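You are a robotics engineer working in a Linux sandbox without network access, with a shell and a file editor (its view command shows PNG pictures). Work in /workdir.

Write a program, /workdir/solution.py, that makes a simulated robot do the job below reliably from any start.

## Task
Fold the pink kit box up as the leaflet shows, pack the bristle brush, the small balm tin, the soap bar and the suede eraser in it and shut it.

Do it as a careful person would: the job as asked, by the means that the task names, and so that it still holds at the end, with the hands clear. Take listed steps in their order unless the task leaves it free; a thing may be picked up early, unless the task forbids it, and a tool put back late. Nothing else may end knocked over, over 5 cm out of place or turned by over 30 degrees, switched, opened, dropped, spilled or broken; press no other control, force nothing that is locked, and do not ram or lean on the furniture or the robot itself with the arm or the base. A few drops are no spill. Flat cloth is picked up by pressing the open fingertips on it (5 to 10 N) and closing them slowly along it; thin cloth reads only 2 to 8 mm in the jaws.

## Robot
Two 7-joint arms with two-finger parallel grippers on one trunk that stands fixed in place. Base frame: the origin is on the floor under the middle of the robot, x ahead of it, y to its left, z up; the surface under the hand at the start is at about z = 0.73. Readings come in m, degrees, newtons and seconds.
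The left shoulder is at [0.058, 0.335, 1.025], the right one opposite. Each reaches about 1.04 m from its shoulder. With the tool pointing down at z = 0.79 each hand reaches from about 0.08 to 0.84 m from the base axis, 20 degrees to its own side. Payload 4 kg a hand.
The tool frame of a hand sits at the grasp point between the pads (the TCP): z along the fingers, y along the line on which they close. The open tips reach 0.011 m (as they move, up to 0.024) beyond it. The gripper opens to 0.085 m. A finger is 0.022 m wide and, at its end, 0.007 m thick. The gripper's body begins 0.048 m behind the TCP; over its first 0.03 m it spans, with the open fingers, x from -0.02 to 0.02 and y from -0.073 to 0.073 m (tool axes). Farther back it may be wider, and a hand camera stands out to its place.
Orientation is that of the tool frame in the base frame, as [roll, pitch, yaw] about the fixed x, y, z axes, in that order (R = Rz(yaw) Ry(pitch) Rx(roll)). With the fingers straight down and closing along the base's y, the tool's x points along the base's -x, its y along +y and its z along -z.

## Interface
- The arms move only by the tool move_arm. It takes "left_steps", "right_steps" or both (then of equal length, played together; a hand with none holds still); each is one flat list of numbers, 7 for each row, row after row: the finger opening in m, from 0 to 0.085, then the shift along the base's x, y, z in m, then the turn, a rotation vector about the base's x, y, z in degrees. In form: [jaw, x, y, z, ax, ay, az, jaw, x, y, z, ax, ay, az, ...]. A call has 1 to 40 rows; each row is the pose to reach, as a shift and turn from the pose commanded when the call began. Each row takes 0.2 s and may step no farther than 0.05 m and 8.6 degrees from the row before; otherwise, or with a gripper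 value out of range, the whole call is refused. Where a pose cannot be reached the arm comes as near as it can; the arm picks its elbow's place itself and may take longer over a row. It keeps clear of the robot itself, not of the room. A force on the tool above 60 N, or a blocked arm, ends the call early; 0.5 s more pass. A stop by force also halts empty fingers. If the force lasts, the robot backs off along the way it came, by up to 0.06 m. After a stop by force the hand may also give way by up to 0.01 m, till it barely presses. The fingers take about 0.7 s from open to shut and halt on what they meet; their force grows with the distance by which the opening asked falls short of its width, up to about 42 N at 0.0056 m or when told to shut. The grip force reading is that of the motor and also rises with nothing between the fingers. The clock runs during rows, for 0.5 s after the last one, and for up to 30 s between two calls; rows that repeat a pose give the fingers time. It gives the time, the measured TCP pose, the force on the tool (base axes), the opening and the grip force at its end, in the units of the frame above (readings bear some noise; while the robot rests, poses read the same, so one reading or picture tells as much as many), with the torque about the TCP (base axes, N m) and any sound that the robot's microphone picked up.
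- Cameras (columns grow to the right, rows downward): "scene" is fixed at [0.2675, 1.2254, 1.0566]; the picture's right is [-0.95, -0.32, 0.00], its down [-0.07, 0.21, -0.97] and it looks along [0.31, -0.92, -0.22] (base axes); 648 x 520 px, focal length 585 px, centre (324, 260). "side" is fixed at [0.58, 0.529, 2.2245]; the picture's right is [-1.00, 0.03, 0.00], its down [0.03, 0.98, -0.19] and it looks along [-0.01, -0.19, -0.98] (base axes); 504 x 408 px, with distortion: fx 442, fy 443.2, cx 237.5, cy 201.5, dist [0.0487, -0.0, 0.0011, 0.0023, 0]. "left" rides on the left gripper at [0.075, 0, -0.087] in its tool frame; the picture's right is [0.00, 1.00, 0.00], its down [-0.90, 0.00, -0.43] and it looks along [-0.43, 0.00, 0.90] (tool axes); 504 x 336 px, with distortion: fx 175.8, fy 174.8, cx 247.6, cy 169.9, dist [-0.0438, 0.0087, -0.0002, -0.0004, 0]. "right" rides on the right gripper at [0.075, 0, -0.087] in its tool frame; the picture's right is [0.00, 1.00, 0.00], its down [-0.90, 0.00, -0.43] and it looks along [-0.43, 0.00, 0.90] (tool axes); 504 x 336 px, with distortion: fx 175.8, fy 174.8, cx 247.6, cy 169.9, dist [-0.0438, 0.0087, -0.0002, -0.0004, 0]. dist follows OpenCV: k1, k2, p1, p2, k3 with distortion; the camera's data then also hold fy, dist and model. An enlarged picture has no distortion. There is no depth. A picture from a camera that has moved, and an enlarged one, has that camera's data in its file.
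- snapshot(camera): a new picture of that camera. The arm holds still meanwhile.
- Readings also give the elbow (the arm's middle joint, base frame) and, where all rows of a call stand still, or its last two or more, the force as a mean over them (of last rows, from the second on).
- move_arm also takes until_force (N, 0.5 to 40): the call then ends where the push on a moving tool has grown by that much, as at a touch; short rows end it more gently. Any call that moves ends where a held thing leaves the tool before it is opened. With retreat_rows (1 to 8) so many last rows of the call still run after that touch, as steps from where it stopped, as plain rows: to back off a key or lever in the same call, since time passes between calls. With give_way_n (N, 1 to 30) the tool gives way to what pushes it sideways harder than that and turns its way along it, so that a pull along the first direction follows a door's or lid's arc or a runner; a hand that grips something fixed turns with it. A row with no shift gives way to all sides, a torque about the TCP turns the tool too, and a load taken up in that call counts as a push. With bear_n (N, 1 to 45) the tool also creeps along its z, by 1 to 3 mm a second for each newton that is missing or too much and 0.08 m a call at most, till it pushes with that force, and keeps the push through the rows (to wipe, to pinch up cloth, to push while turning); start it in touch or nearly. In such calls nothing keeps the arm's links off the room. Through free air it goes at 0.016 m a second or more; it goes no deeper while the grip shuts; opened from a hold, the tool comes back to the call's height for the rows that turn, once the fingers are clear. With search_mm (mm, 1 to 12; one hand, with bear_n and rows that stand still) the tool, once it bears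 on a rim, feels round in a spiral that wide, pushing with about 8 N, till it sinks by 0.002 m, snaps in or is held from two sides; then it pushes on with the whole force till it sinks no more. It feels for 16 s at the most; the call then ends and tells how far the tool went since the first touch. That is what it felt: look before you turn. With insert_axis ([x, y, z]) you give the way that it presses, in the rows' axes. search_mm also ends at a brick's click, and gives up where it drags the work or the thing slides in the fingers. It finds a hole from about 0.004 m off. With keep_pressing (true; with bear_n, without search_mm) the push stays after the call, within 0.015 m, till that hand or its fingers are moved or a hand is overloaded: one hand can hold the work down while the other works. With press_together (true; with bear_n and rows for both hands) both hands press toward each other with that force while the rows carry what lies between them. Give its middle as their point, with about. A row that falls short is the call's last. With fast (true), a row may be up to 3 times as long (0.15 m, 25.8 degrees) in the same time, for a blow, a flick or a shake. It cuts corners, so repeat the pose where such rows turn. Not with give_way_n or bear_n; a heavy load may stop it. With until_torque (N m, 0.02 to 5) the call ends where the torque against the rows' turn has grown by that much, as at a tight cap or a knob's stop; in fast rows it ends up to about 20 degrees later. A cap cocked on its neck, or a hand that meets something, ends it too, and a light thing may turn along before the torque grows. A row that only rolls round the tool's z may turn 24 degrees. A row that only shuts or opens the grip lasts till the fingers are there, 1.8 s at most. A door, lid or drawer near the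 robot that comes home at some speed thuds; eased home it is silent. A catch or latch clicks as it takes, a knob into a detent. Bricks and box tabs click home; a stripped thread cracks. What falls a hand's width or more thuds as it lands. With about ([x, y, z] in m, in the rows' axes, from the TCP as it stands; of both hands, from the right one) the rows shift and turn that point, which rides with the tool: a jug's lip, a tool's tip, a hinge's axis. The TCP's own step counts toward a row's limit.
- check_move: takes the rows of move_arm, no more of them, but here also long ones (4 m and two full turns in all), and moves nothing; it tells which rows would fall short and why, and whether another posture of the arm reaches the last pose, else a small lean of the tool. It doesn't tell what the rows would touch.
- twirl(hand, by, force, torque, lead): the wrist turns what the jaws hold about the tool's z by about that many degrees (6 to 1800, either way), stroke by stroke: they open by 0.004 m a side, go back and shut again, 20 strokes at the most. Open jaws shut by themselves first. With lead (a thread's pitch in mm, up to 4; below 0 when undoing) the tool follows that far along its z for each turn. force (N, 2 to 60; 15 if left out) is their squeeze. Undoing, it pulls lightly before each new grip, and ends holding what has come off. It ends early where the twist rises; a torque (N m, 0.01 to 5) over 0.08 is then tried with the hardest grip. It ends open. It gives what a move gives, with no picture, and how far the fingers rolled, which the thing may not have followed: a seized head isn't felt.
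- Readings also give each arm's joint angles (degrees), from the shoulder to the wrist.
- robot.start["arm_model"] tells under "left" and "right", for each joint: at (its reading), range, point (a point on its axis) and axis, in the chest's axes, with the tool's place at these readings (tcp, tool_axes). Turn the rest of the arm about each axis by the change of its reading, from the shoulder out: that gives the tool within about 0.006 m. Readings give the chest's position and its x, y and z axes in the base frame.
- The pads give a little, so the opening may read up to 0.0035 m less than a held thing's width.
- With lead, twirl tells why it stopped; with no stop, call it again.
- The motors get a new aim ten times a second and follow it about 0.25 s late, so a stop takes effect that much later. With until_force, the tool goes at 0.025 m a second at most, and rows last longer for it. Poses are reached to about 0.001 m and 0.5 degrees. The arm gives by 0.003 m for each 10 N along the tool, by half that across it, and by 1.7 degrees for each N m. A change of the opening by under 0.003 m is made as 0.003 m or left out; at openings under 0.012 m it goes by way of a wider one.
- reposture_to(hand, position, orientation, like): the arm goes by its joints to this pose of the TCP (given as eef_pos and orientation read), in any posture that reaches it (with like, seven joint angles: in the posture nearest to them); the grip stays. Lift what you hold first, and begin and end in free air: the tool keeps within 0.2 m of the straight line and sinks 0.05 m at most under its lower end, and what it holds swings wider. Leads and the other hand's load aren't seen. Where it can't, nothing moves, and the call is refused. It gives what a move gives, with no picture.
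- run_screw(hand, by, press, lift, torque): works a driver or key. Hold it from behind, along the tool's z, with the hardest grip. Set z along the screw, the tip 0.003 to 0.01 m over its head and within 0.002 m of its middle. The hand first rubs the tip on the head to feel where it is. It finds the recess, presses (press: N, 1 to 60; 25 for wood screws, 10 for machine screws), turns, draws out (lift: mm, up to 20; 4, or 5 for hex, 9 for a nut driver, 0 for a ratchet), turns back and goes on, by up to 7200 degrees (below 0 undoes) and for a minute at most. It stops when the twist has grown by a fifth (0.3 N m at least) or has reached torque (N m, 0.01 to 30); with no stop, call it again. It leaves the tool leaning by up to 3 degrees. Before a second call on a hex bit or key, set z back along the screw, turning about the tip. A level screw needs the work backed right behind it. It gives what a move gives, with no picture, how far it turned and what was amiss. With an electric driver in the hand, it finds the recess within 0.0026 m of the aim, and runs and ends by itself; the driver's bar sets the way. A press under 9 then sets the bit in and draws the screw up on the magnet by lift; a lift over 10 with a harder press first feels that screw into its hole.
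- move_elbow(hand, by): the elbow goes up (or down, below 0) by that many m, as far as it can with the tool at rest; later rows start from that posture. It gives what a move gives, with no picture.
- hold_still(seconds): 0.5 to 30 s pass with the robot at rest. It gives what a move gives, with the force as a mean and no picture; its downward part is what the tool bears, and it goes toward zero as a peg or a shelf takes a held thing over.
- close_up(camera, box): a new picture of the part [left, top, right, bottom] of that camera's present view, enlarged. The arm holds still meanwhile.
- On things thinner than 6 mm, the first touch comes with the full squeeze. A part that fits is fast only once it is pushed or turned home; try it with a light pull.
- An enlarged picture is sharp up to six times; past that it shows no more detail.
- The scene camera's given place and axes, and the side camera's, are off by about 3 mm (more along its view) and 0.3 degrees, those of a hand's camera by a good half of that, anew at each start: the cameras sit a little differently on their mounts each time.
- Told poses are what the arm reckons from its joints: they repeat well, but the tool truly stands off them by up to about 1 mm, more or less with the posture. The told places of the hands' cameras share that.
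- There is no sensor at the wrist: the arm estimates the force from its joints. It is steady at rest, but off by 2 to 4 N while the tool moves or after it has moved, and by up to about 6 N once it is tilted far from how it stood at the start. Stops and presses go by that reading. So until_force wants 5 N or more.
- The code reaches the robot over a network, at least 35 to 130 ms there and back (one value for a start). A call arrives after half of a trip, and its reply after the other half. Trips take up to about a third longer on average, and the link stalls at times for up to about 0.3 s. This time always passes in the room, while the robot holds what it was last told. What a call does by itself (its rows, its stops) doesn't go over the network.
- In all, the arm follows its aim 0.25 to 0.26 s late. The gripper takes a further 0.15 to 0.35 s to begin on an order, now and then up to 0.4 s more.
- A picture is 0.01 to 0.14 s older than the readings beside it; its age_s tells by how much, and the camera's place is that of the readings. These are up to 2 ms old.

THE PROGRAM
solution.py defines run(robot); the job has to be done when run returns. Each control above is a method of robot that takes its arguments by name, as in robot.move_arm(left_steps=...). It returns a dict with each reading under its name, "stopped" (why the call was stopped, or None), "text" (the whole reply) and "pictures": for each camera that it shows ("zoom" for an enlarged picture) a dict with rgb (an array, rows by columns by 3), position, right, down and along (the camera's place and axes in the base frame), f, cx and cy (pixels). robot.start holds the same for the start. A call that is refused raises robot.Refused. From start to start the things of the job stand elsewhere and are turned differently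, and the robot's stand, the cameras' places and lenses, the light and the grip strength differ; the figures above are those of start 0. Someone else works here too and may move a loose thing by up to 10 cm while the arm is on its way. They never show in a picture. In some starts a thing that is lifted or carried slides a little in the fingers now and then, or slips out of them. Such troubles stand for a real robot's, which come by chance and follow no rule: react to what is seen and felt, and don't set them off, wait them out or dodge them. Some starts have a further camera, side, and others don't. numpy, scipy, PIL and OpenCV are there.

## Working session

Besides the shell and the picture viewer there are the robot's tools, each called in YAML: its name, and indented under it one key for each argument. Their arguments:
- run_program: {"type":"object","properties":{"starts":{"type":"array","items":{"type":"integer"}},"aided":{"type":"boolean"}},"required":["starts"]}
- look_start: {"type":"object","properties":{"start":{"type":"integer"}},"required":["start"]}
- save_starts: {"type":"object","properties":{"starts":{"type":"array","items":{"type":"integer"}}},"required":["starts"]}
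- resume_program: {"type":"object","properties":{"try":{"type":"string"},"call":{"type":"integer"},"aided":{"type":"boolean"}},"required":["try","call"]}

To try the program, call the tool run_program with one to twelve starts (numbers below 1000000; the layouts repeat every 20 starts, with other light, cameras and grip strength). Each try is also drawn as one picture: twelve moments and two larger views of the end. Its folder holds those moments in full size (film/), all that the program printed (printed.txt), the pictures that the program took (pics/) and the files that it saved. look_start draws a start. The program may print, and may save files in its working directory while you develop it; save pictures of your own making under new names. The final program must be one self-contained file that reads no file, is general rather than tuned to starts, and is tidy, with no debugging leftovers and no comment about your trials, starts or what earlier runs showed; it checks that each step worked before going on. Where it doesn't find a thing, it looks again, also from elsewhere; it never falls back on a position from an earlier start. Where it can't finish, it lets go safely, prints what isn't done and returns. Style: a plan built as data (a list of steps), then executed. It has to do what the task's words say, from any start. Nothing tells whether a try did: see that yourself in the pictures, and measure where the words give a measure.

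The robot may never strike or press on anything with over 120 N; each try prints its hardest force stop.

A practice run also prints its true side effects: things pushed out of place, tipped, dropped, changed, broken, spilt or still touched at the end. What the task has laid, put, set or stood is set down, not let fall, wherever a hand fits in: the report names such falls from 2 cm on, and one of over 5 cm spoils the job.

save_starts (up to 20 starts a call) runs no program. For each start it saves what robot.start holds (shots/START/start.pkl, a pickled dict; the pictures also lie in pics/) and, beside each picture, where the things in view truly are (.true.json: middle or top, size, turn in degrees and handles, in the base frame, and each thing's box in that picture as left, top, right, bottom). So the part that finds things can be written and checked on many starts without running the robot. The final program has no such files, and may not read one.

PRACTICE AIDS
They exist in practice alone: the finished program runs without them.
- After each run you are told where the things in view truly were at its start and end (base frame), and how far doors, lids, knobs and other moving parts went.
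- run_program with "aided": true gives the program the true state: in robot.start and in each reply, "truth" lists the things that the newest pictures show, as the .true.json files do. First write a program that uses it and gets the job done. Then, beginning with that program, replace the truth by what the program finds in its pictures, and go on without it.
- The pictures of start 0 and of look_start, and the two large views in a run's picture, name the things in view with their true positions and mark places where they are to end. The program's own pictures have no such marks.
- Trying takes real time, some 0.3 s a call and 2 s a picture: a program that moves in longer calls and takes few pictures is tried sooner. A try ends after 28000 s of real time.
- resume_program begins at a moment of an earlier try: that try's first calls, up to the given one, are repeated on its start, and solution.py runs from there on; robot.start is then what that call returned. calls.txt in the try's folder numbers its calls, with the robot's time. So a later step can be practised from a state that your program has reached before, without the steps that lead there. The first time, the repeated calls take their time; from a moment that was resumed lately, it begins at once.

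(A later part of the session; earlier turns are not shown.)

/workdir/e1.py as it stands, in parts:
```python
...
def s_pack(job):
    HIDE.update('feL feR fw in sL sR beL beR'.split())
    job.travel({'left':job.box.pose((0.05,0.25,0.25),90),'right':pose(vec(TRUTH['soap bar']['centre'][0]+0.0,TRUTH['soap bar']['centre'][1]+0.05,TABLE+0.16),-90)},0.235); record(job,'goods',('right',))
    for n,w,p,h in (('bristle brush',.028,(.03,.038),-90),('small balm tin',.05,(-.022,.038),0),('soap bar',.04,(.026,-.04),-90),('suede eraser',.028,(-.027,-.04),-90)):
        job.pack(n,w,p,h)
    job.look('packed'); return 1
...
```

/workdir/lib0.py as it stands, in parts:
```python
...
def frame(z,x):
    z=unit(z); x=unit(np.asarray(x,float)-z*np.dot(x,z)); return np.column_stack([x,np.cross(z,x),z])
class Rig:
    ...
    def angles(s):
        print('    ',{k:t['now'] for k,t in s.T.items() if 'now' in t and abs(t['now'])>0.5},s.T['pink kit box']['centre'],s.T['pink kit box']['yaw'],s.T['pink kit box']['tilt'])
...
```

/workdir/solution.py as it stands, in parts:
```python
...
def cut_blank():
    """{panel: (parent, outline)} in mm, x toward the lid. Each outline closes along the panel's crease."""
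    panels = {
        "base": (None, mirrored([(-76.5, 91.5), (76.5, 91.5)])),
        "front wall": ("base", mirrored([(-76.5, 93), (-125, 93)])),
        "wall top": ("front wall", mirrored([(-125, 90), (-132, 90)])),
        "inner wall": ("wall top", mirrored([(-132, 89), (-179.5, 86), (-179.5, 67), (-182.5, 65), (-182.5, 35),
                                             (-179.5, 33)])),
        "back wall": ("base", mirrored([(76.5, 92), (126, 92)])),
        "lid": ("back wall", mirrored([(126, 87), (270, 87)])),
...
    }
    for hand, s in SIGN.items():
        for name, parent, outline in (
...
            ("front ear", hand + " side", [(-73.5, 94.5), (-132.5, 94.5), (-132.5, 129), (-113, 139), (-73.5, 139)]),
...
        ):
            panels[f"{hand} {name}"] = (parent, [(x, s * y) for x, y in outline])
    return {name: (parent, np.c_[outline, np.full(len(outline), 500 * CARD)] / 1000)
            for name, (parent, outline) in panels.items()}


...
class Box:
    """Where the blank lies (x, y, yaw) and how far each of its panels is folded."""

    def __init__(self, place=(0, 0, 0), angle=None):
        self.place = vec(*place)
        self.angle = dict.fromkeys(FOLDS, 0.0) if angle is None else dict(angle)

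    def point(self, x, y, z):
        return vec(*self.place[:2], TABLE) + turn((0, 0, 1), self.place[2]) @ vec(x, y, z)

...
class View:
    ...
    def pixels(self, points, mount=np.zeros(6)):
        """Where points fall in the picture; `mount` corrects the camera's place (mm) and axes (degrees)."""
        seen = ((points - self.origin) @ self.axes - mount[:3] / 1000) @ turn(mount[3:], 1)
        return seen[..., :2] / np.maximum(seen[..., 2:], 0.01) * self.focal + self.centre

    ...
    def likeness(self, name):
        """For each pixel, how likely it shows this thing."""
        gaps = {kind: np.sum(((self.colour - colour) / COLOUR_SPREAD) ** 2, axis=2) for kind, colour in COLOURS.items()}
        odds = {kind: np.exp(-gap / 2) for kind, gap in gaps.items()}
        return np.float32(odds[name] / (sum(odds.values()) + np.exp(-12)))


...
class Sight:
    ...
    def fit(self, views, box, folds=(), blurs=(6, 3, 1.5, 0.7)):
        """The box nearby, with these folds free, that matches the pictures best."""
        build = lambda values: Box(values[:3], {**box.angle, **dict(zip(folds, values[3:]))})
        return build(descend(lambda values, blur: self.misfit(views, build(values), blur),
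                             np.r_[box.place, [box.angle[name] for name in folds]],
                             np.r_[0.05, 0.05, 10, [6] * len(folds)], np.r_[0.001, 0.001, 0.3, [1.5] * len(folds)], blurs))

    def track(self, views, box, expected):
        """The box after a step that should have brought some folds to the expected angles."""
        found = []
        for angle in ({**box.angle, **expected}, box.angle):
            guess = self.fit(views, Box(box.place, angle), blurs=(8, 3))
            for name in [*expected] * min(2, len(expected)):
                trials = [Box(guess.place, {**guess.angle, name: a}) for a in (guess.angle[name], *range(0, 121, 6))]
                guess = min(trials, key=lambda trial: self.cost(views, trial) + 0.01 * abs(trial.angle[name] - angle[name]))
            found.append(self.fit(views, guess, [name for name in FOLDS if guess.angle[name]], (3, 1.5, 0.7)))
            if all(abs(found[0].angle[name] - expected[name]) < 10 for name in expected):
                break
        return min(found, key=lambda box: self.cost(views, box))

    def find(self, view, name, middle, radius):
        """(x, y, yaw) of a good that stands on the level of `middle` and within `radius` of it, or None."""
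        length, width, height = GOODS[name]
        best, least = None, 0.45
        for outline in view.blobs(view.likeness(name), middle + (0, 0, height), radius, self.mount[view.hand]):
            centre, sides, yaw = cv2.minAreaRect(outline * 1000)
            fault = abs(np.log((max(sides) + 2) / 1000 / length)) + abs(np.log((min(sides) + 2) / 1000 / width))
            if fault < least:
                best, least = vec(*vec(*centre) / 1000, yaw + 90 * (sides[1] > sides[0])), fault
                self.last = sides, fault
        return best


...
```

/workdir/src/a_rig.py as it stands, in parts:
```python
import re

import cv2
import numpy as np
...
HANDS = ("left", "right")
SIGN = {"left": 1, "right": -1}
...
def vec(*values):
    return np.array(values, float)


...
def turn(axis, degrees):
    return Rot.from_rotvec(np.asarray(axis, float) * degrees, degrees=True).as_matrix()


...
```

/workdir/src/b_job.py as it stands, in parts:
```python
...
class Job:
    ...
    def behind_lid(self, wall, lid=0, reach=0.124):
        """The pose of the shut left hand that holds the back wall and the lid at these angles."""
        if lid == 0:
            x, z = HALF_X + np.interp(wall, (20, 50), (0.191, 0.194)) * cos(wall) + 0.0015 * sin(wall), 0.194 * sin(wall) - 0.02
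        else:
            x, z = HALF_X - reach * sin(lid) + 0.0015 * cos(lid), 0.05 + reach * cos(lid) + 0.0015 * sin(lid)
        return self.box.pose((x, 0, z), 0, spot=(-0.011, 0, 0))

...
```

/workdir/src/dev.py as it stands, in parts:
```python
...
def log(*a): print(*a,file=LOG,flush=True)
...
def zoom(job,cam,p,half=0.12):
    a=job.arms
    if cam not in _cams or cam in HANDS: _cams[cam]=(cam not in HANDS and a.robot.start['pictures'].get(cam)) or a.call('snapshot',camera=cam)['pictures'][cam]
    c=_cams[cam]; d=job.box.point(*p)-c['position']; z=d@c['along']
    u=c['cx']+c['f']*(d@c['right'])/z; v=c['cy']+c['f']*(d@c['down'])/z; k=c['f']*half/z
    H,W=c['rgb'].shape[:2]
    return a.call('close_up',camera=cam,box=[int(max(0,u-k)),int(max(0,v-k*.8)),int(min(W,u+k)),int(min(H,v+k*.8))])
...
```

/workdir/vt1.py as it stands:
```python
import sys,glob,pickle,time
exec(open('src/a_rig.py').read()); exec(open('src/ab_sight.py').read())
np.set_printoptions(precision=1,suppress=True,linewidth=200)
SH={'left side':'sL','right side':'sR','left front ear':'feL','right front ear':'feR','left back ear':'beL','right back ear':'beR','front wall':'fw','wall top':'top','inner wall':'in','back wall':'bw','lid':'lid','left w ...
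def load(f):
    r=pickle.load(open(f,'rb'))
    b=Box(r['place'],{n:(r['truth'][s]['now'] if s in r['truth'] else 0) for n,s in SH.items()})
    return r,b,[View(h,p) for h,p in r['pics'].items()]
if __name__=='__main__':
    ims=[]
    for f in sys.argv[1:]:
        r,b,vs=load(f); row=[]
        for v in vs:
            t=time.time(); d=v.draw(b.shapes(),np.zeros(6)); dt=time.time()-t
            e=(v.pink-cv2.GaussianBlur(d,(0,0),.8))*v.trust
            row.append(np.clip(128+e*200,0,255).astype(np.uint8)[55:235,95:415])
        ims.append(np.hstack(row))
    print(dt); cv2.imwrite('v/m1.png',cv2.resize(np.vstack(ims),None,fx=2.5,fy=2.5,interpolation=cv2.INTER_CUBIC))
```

```bash
cd /workdir && cp src/b_job.py src/b_job_aided.py.bak && cp src/dev.py src/dev_aided.py.bak && cat > src/ab_sight.py <<'E'


# ---------------------------------------------------------------- the things

TABLE, BOARD, CARD = 0.73, 0.009, 0.003
HALF_X, HALF_Y, WALL = 0.0765, 0.0915, 0.0495

# size: length, width and height; patch: the coloured part of the top; spot, heading: how it goes into the box
Good = namedtuple("Good", "size patch spot heading")
GOODS = {
    "bristle brush": Good((0.082, 0.028, 0.021), (0.082, 0.029), (0.031, 0.033), -90),
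    "small balm tin": Good((0.05, 0.05, 0.018), (0.041, 0.04), (-0.022, 0.038), 0),
    "soap bar": Good((0.062, 0.04, 0.018), (0.063, 0.041), (-0.021, -0.04), -90),
    "suede eraser": Good((0.054, 0.028, 0.017), (0.055, 0.029), (0.032, -0.047), -90),
}


def mirrored(half):
    return half + [(x, -y) for x, y in half[::-1]]


def cut_blank():
    """{panel: (parent, outline)}, drawn in mm with x toward the lid. Each outline closes along its crease."""
    panels = {
        "base": (None, mirrored([(-76.5, 91.5), (76.5, 91.5)])),
        "front wall": ("base", mirrored([(-76.5, 93), (-125, 93)])),
        "wall top": ("front wall", mirrored([(-125, 90), (-132, 90)])),
        "inner wall": ("wall top", mirrored([(-132, 89), (-179.5, 86), (-179.5, 67), (-182.5, 65), (-182.5, 35),
                                             (-179.5, 33)])),
        "back wall": ("base", mirrored([(76.5, 92), (126, 92)])),
        "lid": ("back wall", mirrored([(126, 87), (270, 87)])),
        "flap": ("lid", mirrored([(270, 82), (310, 70.5)])),
    }
    for hand, s in SIGN.items():
        for name, parent, outline in (
            ("side", "base", [(-73.5, 91.5), (-73.5, 140.5), (73.5, 140.5), (73.5, 91.5)]),
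            ("front ear", hand + " side", [(-73.5, 94.5), (-132.5, 94.5), (-132.5, 129), (-113, 139), (-73.5, 139)]),
            ("back ear", hand + " side", [(73.5, 94), (130.5, 94), (130.5, 129), (110, 139), (73.5, 139)]),
            ("wing", "lid", [(130, 87), (140, 104), (157, 118), (178, 128), (246.5, 128), (263, 87)]),
        ):
            panels[f"{hand} {name}"] = (parent, [(x, s * y) for x, y in outline])
    return {name: (parent, np.c_[np.array(outline) / 1000, np.full(len(outline), CARD / 2)])
            for name, (parent, outline) in panels.items()}


PANELS = cut_blank()
FOLDS = [name for name in PANELS if name != "base"]
CREASES = {("front wall", 2), ("wall top", 2), ("back wall", 2), ("lid", 1), ("lid", 2), ("lid", 3),
           *((hand + " side", edge) for hand in HANDS for edge in (1, 3))}
SLOT = np.array([(-72.5, 32, 3), (-68, 32, 3), (-68, 68, 3), (-72.5, 68, 3)]) / 1000


class Box:
    """Where the blank lies (x, y, yaw) and how far each of its panels is folded."""

    def __init__(self, place, angle=None):
        self.place = vec(*place)
        self.angle = dict.fromkeys(FOLDS, 0.0) if angle is None else dict(angle)
        self.axes = turn((0, 0, 1), self.place[2])

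    def point(self, x, y, z):
        return vec(*self.place[:2], TABLE) + self.axes @ vec(x, y, z)

    def local(self, x, y):
        return (vec(x, y) - self.place[:2]) @ self.axes[:2, :2]

    def pose(self, point, heading, lean=(0, 0), jaw=0.0, spot=(0, 0, 0)):
        """A hand's pose, given in the box's axes."""
        return pose(self.point(*point), heading + self.place[2], self.axes[:2, :2] @ lean, jaw, spot)

    def shapes(self):
        """{panel: (outline, normal)} and the outlines of the slots, in the base frame."""
        frames = {"base": (self.axes, self.point(0, 0, 0))}
        for name in FOLDS:
            parent, outline = PANELS[name]
            axes, origin = frames[parent]
            crease = outline[-1] - outline[0]
            crease *= np.sign(np.cross(crease, outline[1] - outline[0])[2]) / np.linalg.norm(crease)
            folded = axes @ turn(crease, self.angle[name])
            frames[name] = folded, origin + (axes - folded) @ outline[0]
        panels = {name: (PANELS[name][1] @ axes.T + origin, axes[:, 2]) for name, (axes, origin) in frames.items()}
        return panels, [SLOT * (1, s, 1) @ self.axes.T + self.point(0, 0, 0) for s in (1, -1)]


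# ---------------------------------------------------------------- sight

# Colours are pinkness, warmth and lightness of log RGB, as against the table.
COLOUR_AXES = np.float32([(1, -1.7, 0.7), (0.5, 0.5, -1), (0, 1, 0)])
COLOUR_SPREAD = np.float32([0.05, 0.09, 0.25])
COLOURS = {"table": (0, 0, -0.1), "shade": (0, 0.03, -0.6), "board": (-0.02, 0.33, -0.25), "card": (0.37, 0.18, -0.7),
           "bristle brush": (0.15, 0.29, -0.7), "small balm tin": (-0.26, 0.08, -0.7),
           "soap bar": (-0.28, 0.7, -0.15), "suede eraser": (0.09, -0.31, -0.25)}
CUT_EDGE = 100
SHUT_FINGERS = np.array(mirrored([(0.06, 0.11), (0.28, 0.18), (0.29, 0.47), (1.2, 1.8)]))[:, ::-1]


class View:
    """A picture of a hand's camera, freed of distortion. `table` is the table's colour, if it is known."""

    def __init__(self, hand, picture, table=None):
        self.hand = hand
        self.origin = vec(*picture["position"])
        self.axes = np.c_[picture["right"], picture["down"], picture["along"]]
        self.focal = vec(picture["f"], picture.get("fy", picture["f"]))
        self.centre = vec(picture["cx"], picture["cy"])
        lens = np.array([[self.focal[0], 0, self.centre[0]], [0, self.focal[1], self.centre[1]], [0, 0, 1]])
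        rgb = cv2.undistort(picture["rgb"].astype(np.float32), lens, vec(*picture.get("dist", [0] * 5)))
        self.size = rgb.shape[1::-1]
        light = cv2.GaussianBlur(rgb.sum(2), (0, 0), 2)
        self.lit = np.clip(light / np.percentile(light, 80) * 6 - 0.7, 0, 1)
        self.trust = cv2.fillPoly(self.lit.copy(), [np.int32(SHUT_FINGERS * self.focal + self.centre)], 0)
        colour = np.log(cv2.GaussianBlur(rgb, (0, 0), 0.6) + 4) @ COLOUR_AXES.T
        self.table = np.median(colour[self.trust > 0.9], axis=0) if table is None else table
        self.colour = colour - self.table
        self.pink = np.clip((self.colour[..., 0] - 0.04) / 0.32, 0, 1)

    def pixels(self, points, mount):
        """Where points fall in the picture; `mount` corrects the camera's place (mm) and axes (degrees)."""
        seen = ((points - self.origin) @ self.axes - mount[:3] / 1000) @ turn(mount[3:], 1)
        return seen[..., :2] / np.maximum(seen[..., 2:], 0.01) * self.focal + self.centre

    def draw(self, shapes, mount):
        """The pink that the blank would show: its faces count fully, its cut edges little."""
        panels, slots = shapes
        canvas = np.zeros((self.size[1] * 3, self.size[0] * 3), np.uint8)
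        fine = lambda points: np.int32((self.pixels(np.array(points), mount) * 3 + 1) * 16)
        nearness = lambda middle: 3 * middle[2] - np.linalg.norm(middle - self.origin)
        for name in sorted(panels, key=lambda name: nearness(panels[name][0].mean(0))):
            outline, normal = panels[name]
            up = normal * CARD / 2 * np.sign((self.origin - outline[0]) @ normal)
            face, back = fine([outline + up, outline - up])
            for edge in range(len(face)):
                cut = edge > 0 and name != "base" and (name, edge) not in CREASES
                band = np.array([face[edge - 1], face[edge], back[edge], back[edge - 1]])
                cv2.fillConvexPoly(canvas, band, CUT_EDGE if cut else 255, shift=4)
            cv2.fillPoly(canvas, [face], 255, shift=4)
            if name == "base":
                cv2.fillPoly(canvas, fine(slots), CUT_EDGE, shift=4)
        drawn = cv2.resize(canvas, self.size, interpolation=cv2.INTER_AREA).astype(np.float32) / 255
        return cv2.GaussianBlur(drawn, (0, 0), 1.2) ** 2

    def misfit(self, shapes, mount, blur):
        gap, stride = (self.draw(shapes, mount) - self.pink) * self.trust, max(1, int(blur))
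        return cv2.GaussianBlur(gap, (0, 0), blur)[::stride, ::stride].ravel() * stride

    def likeness(self, name):
        """For each pixel, how likely it shows this thing."""
        odds = {kind: np.exp(-np.sum(((self.colour - colour) / COLOUR_SPREAD) ** 2, axis=2) / 2)
                for kind, colour in COLOURS.items()}
        return np.float32(odds[name] / (sum(odds.values()) + np.exp(-12)) * self.lit)

    def patches(self, image, middle, radius, mount):
        """Outlines (x, y) of the patches where an image of this view is high, on the level of `middle`."""
        span = np.arange(-radius, radius, 0.001)
        grid = np.dstack([*np.meshgrid(span, span), np.zeros((len(span),) * 2)]) + middle
        mask = np.uint8(cv2.remap(image, np.float32(self.pixels(grid, mount)), None, cv2.INTER_LINEAR) > 0.5)
        for operation, size in ((cv2.MORPH_CLOSE, 5), (cv2.MORPH_OPEN, 7)):
            mask = cv2.morphologyEx(mask, operation, cv2.getStructuringElement(cv2.MORPH_ELLIPSE, (size, size)))
        outlines = cv2.findContours(mask, cv2.RETR_EXTERNAL, cv2.CHAIN_APPROX_NONE)[0]
        return [np.float32(grid[outline[:, 0, 1], outline[:, 0, 0], :2]) for outline in outlines]


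def descend(misfit, start, spread, step, blurs):
    """Gauss-Newton on pictures, from blurred to sharp. Each value is drawn to its start, by its spread."""
    values = start.copy()
    for blur in blurs:
        steps = step * max(1, blur / 2)
        for _ in range(6):
            now = misfit(values, blur)
            slope = np.array([(misfit(values + d, blur) - misfit(values - d, blur)) / (2 * d.sum())
                              for d in np.diag(steps)])
            weighed = slope / (1 + (now / max(1, int(blur)) / 0.4) ** 2)
            change = np.linalg.solve(weighed @ slope.T + np.diag(spread ** -2.0),
                                     weighed @ now + (values - start) / spread ** 2)
            values -= change
            if np.all(abs(change) < 0.15 * steps):
                break
    return values


class Sight:
    """Finds the box, by matching its folded outline, and the goods, by colour, in the hands' pictures."""

    SPREAD, STEP = (0.05, 0.05, 10), (0.001, 0.001, 0.3)

    def __init__(self):
        self.mounts = dict.fromkeys(HANDS, np.zeros(6))

    def misfit(self, views, box, blur, mounts=None):
        shapes = box.shapes()
        return np.concatenate([view.misfit(shapes, (mounts or self.mounts)[view.hand], blur) for view in views])

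    def cost(self, views, box):
        return np.sum(self.misfit(views, box, 1.5) ** 2)

    def matches(self, views, box):
        """Whether the pink in and around the box's outline is mostly what the box explains."""
        shared = either = 0
        for view in views:
            drawn = view.draw(box.shapes(), self.mounts[view.hand])
            near = view.trust * cv2.dilate(drawn, np.ones((21, 21)))
            shared += np.sum(near * np.minimum(drawn, view.pink))
            either += np.sum(near * np.maximum(drawn, view.pink))
        self.share = shared / (either + 1), shared  #dev
        return shared > max(0.65 * either, 2000)

    def fit(self, views, box, blurs, folds=()):
        """The box nearby, with these folds free, that matches the pictures best."""
        build = lambda values: Box(values[:3], {**box.angle, **dict(zip(folds, values[3:]))})
        return build(descend(lambda values, blur: self.misfit(views, build(values), blur),
                             np.r_[box.place, [box.angle[name] for name in folds]],
                             np.r_[self.SPREAD, [8] * len(folds)], np.r_[self.STEP, [1.5] * len(folds)], blurs))

    def search(self, views, box):
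        """The box at the largest pink patch, wherever that lies."""
        found = [box]
        middle = np.mean([outline.mean(0) for outline, _ in Box((0, 0, 0), box.angle).shapes()[0].values()], axis=0)
        for view in views:
            patches = view.patches(view.pink * view.trust, box.point(0.05, 0, CARD), 0.4, self.mounts[view.hand])
            for patch in sorted(patches, key=cv2.contourArea)[-1:]:
                for yaw in (0, 90, 180, -90):
                    place = (*(patch.mean(0) - (turn((0, 0, 1), yaw) @ middle)[:2]), yaw)
                    found.append(self.fit(views, Box(place, box.angle), (16, 8, 3)))
        return min(found, key=lambda box: self.cost(views, box))

    def calibrate(self, views, box):
        """From views with each hand turned two ways, learn how the cameras sit. Returns the box."""
        mounts = lambda values: dict(zip(HANDS, values[3:].reshape(2, 6)))
        values = descend(lambda values, blur: self.misfit(views, Box(values[:3], box.angle), blur, mounts(values)),
                         np.r_[box.place, np.zeros(12)], np.r_[self.SPREAD, np.tile(np.repeat((1.5, 0.2), 3), 2)],
                         np.r_[self.STEP, np.tile(np.repeat((1, 0.2), 3), 2)], (3, 1.5, 0.7))
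        self.mounts = mounts(values)
        return Box(values[:3], box.angle)

    def track(self, views, box, expected):
        """The box after a step that should have brought some folds to the expected angles."""
        found = []
        for angle in ({**box.angle, **expected}, box.angle):
            guess = self.fit(views, Box(box.place, angle), (8, 3))
            for name in [*expected] * min(2, len(expected)):
                trials = [Box(guess.place, {**guess.angle, name: a}) for a in (angle[name], *range(0, 121, 6))]
                guess = min(trials, key=lambda trial: self.cost(views, trial)
                            + 0.3 * abs(trial.angle[name] - angle[name]))
            found.append(self.fit(views, guess, (3, 1.5, 0.7), [*expected]))
            if all(abs(found[0].angle[name] - expected[name]) < 10 for name in expected):
                break
        return min(found, key=lambda box: self.cost(views, box))

    def find(self, view, name, middle, radius):
        """(x, y, yaw) of a good that stands on the level of `middle` and within `radius` of it, or None."""
        good, best, least = GOODS[name], None, 0.45
        for patch in view.patches(view.likeness(name), middle + (0, 0, good.size[2]), radius, self.mounts[view.hand]):
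            centre, sides, yaw = cv2.minAreaRect(patch * 1000)
            fault = np.sum(abs(np.log((vec(max(sides), min(sides)) + 1) / 1000 / good.patch)))
            if fault < least:
                best, least = vec(centre[0] / 1000, centre[1] / 1000, yaw + 90 * (sides[1] > sides[0])), fault
                self.last = sides, fault  #dev
        return best
E
python3 - <<'E'
s=open('/workdir/src/a_rig.py').read()
s=s.replace('import re\n','import re\nfrom collections import namedtuple\n',1)
open('/workdir/src/a_rig.py','w').write(s)
E
cat > vt6.py <<'E'
from vt1 import *
S=Sight(); np.set_printoptions(precision=2)
for d in sorted(glob.glob('runs/051*'))[:5]:
    r,b,vs=load(glob.glob(d+'/rec_*B.pkl')[0]); t=time.time()
    g=S.search(vs,Box(b.place+(.1,-.1,0))); print(d,(g.place-b.place)*(1000,1000,1),S.matches(vs,g),np.round(S.share,2),f'{time.time()-t:.0f}s',vs[0].table,vs[1].table)
for d in sorted(glob.glob('runs/050*'))[:3]:
    o=''
    for f in sorted(glob.glob(d+'/rec_*.pkl'))[1:]:
        r,b,vs=load(f)
        if any(k in f for k in('flat','back','goods','shut','packed')): S.matches(vs,b); o+=f' {f[-9:-4]} {vs[-1].table} {S.share[0]:.2f}'
    print(o)
E
python3 vt6.py
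```

```text
runs/051_start21 [ 1.35 -0.93  0.09] True [    0.95 58499.89] 6s [0.1  0.26 5.04] [0.06 0.24 4.95]
runs/051_start23 [ 0.49 -0.64  0.01] True [    0.99 60699.38] 5s [0.05 0.11 5.06] [0.04 0.15 5.02]
runs/051_start26 [2.36 2.05 0.32] True [    0.94 57212.12] 6s [0.05 0.14 5.04] [0.02 0.19 5.01]
runs/051_start27 [ 0.15 -0.34  0.21] True [    0.97 59184.65] 5s [0.05 0.15 5.  ] [0.06 0.18 4.62]
runs/051_start29 [3.46 2.6  0.35] True [    0.95 57598.29] 7s [0.02 0.13 5.  ] [0.02 0.16 4.92]
 _flat [0.07 0.22 4.72] 0.95 _back [0.07 0.21 4.63] 0.95 goods [0.05 0.19 4.92] 0.00 acked [0.07 0.21 4.63] 0.86 _shut [0.06 0.21 4.83] 0.94
 _flat [0.03 0.24 4.68] 0.97 _back [0.03 0.23 4.72] 0.95 goods [0.02 0.26 4.92] 0.00 acked [0.03 0.23 4.71] 0.86 _shut [0.02 0.24 4.91] 0.94
 _flat [0.05 0.2  4.73] 0.96 _back [0.05 0.19 4.69] 0.96 goods [0.04 0.19 5.1 ] 0.00 acked [0.05 0.18 4.7 ] 0.91 _shut [0.05 0.19 4.83] 0.94
```

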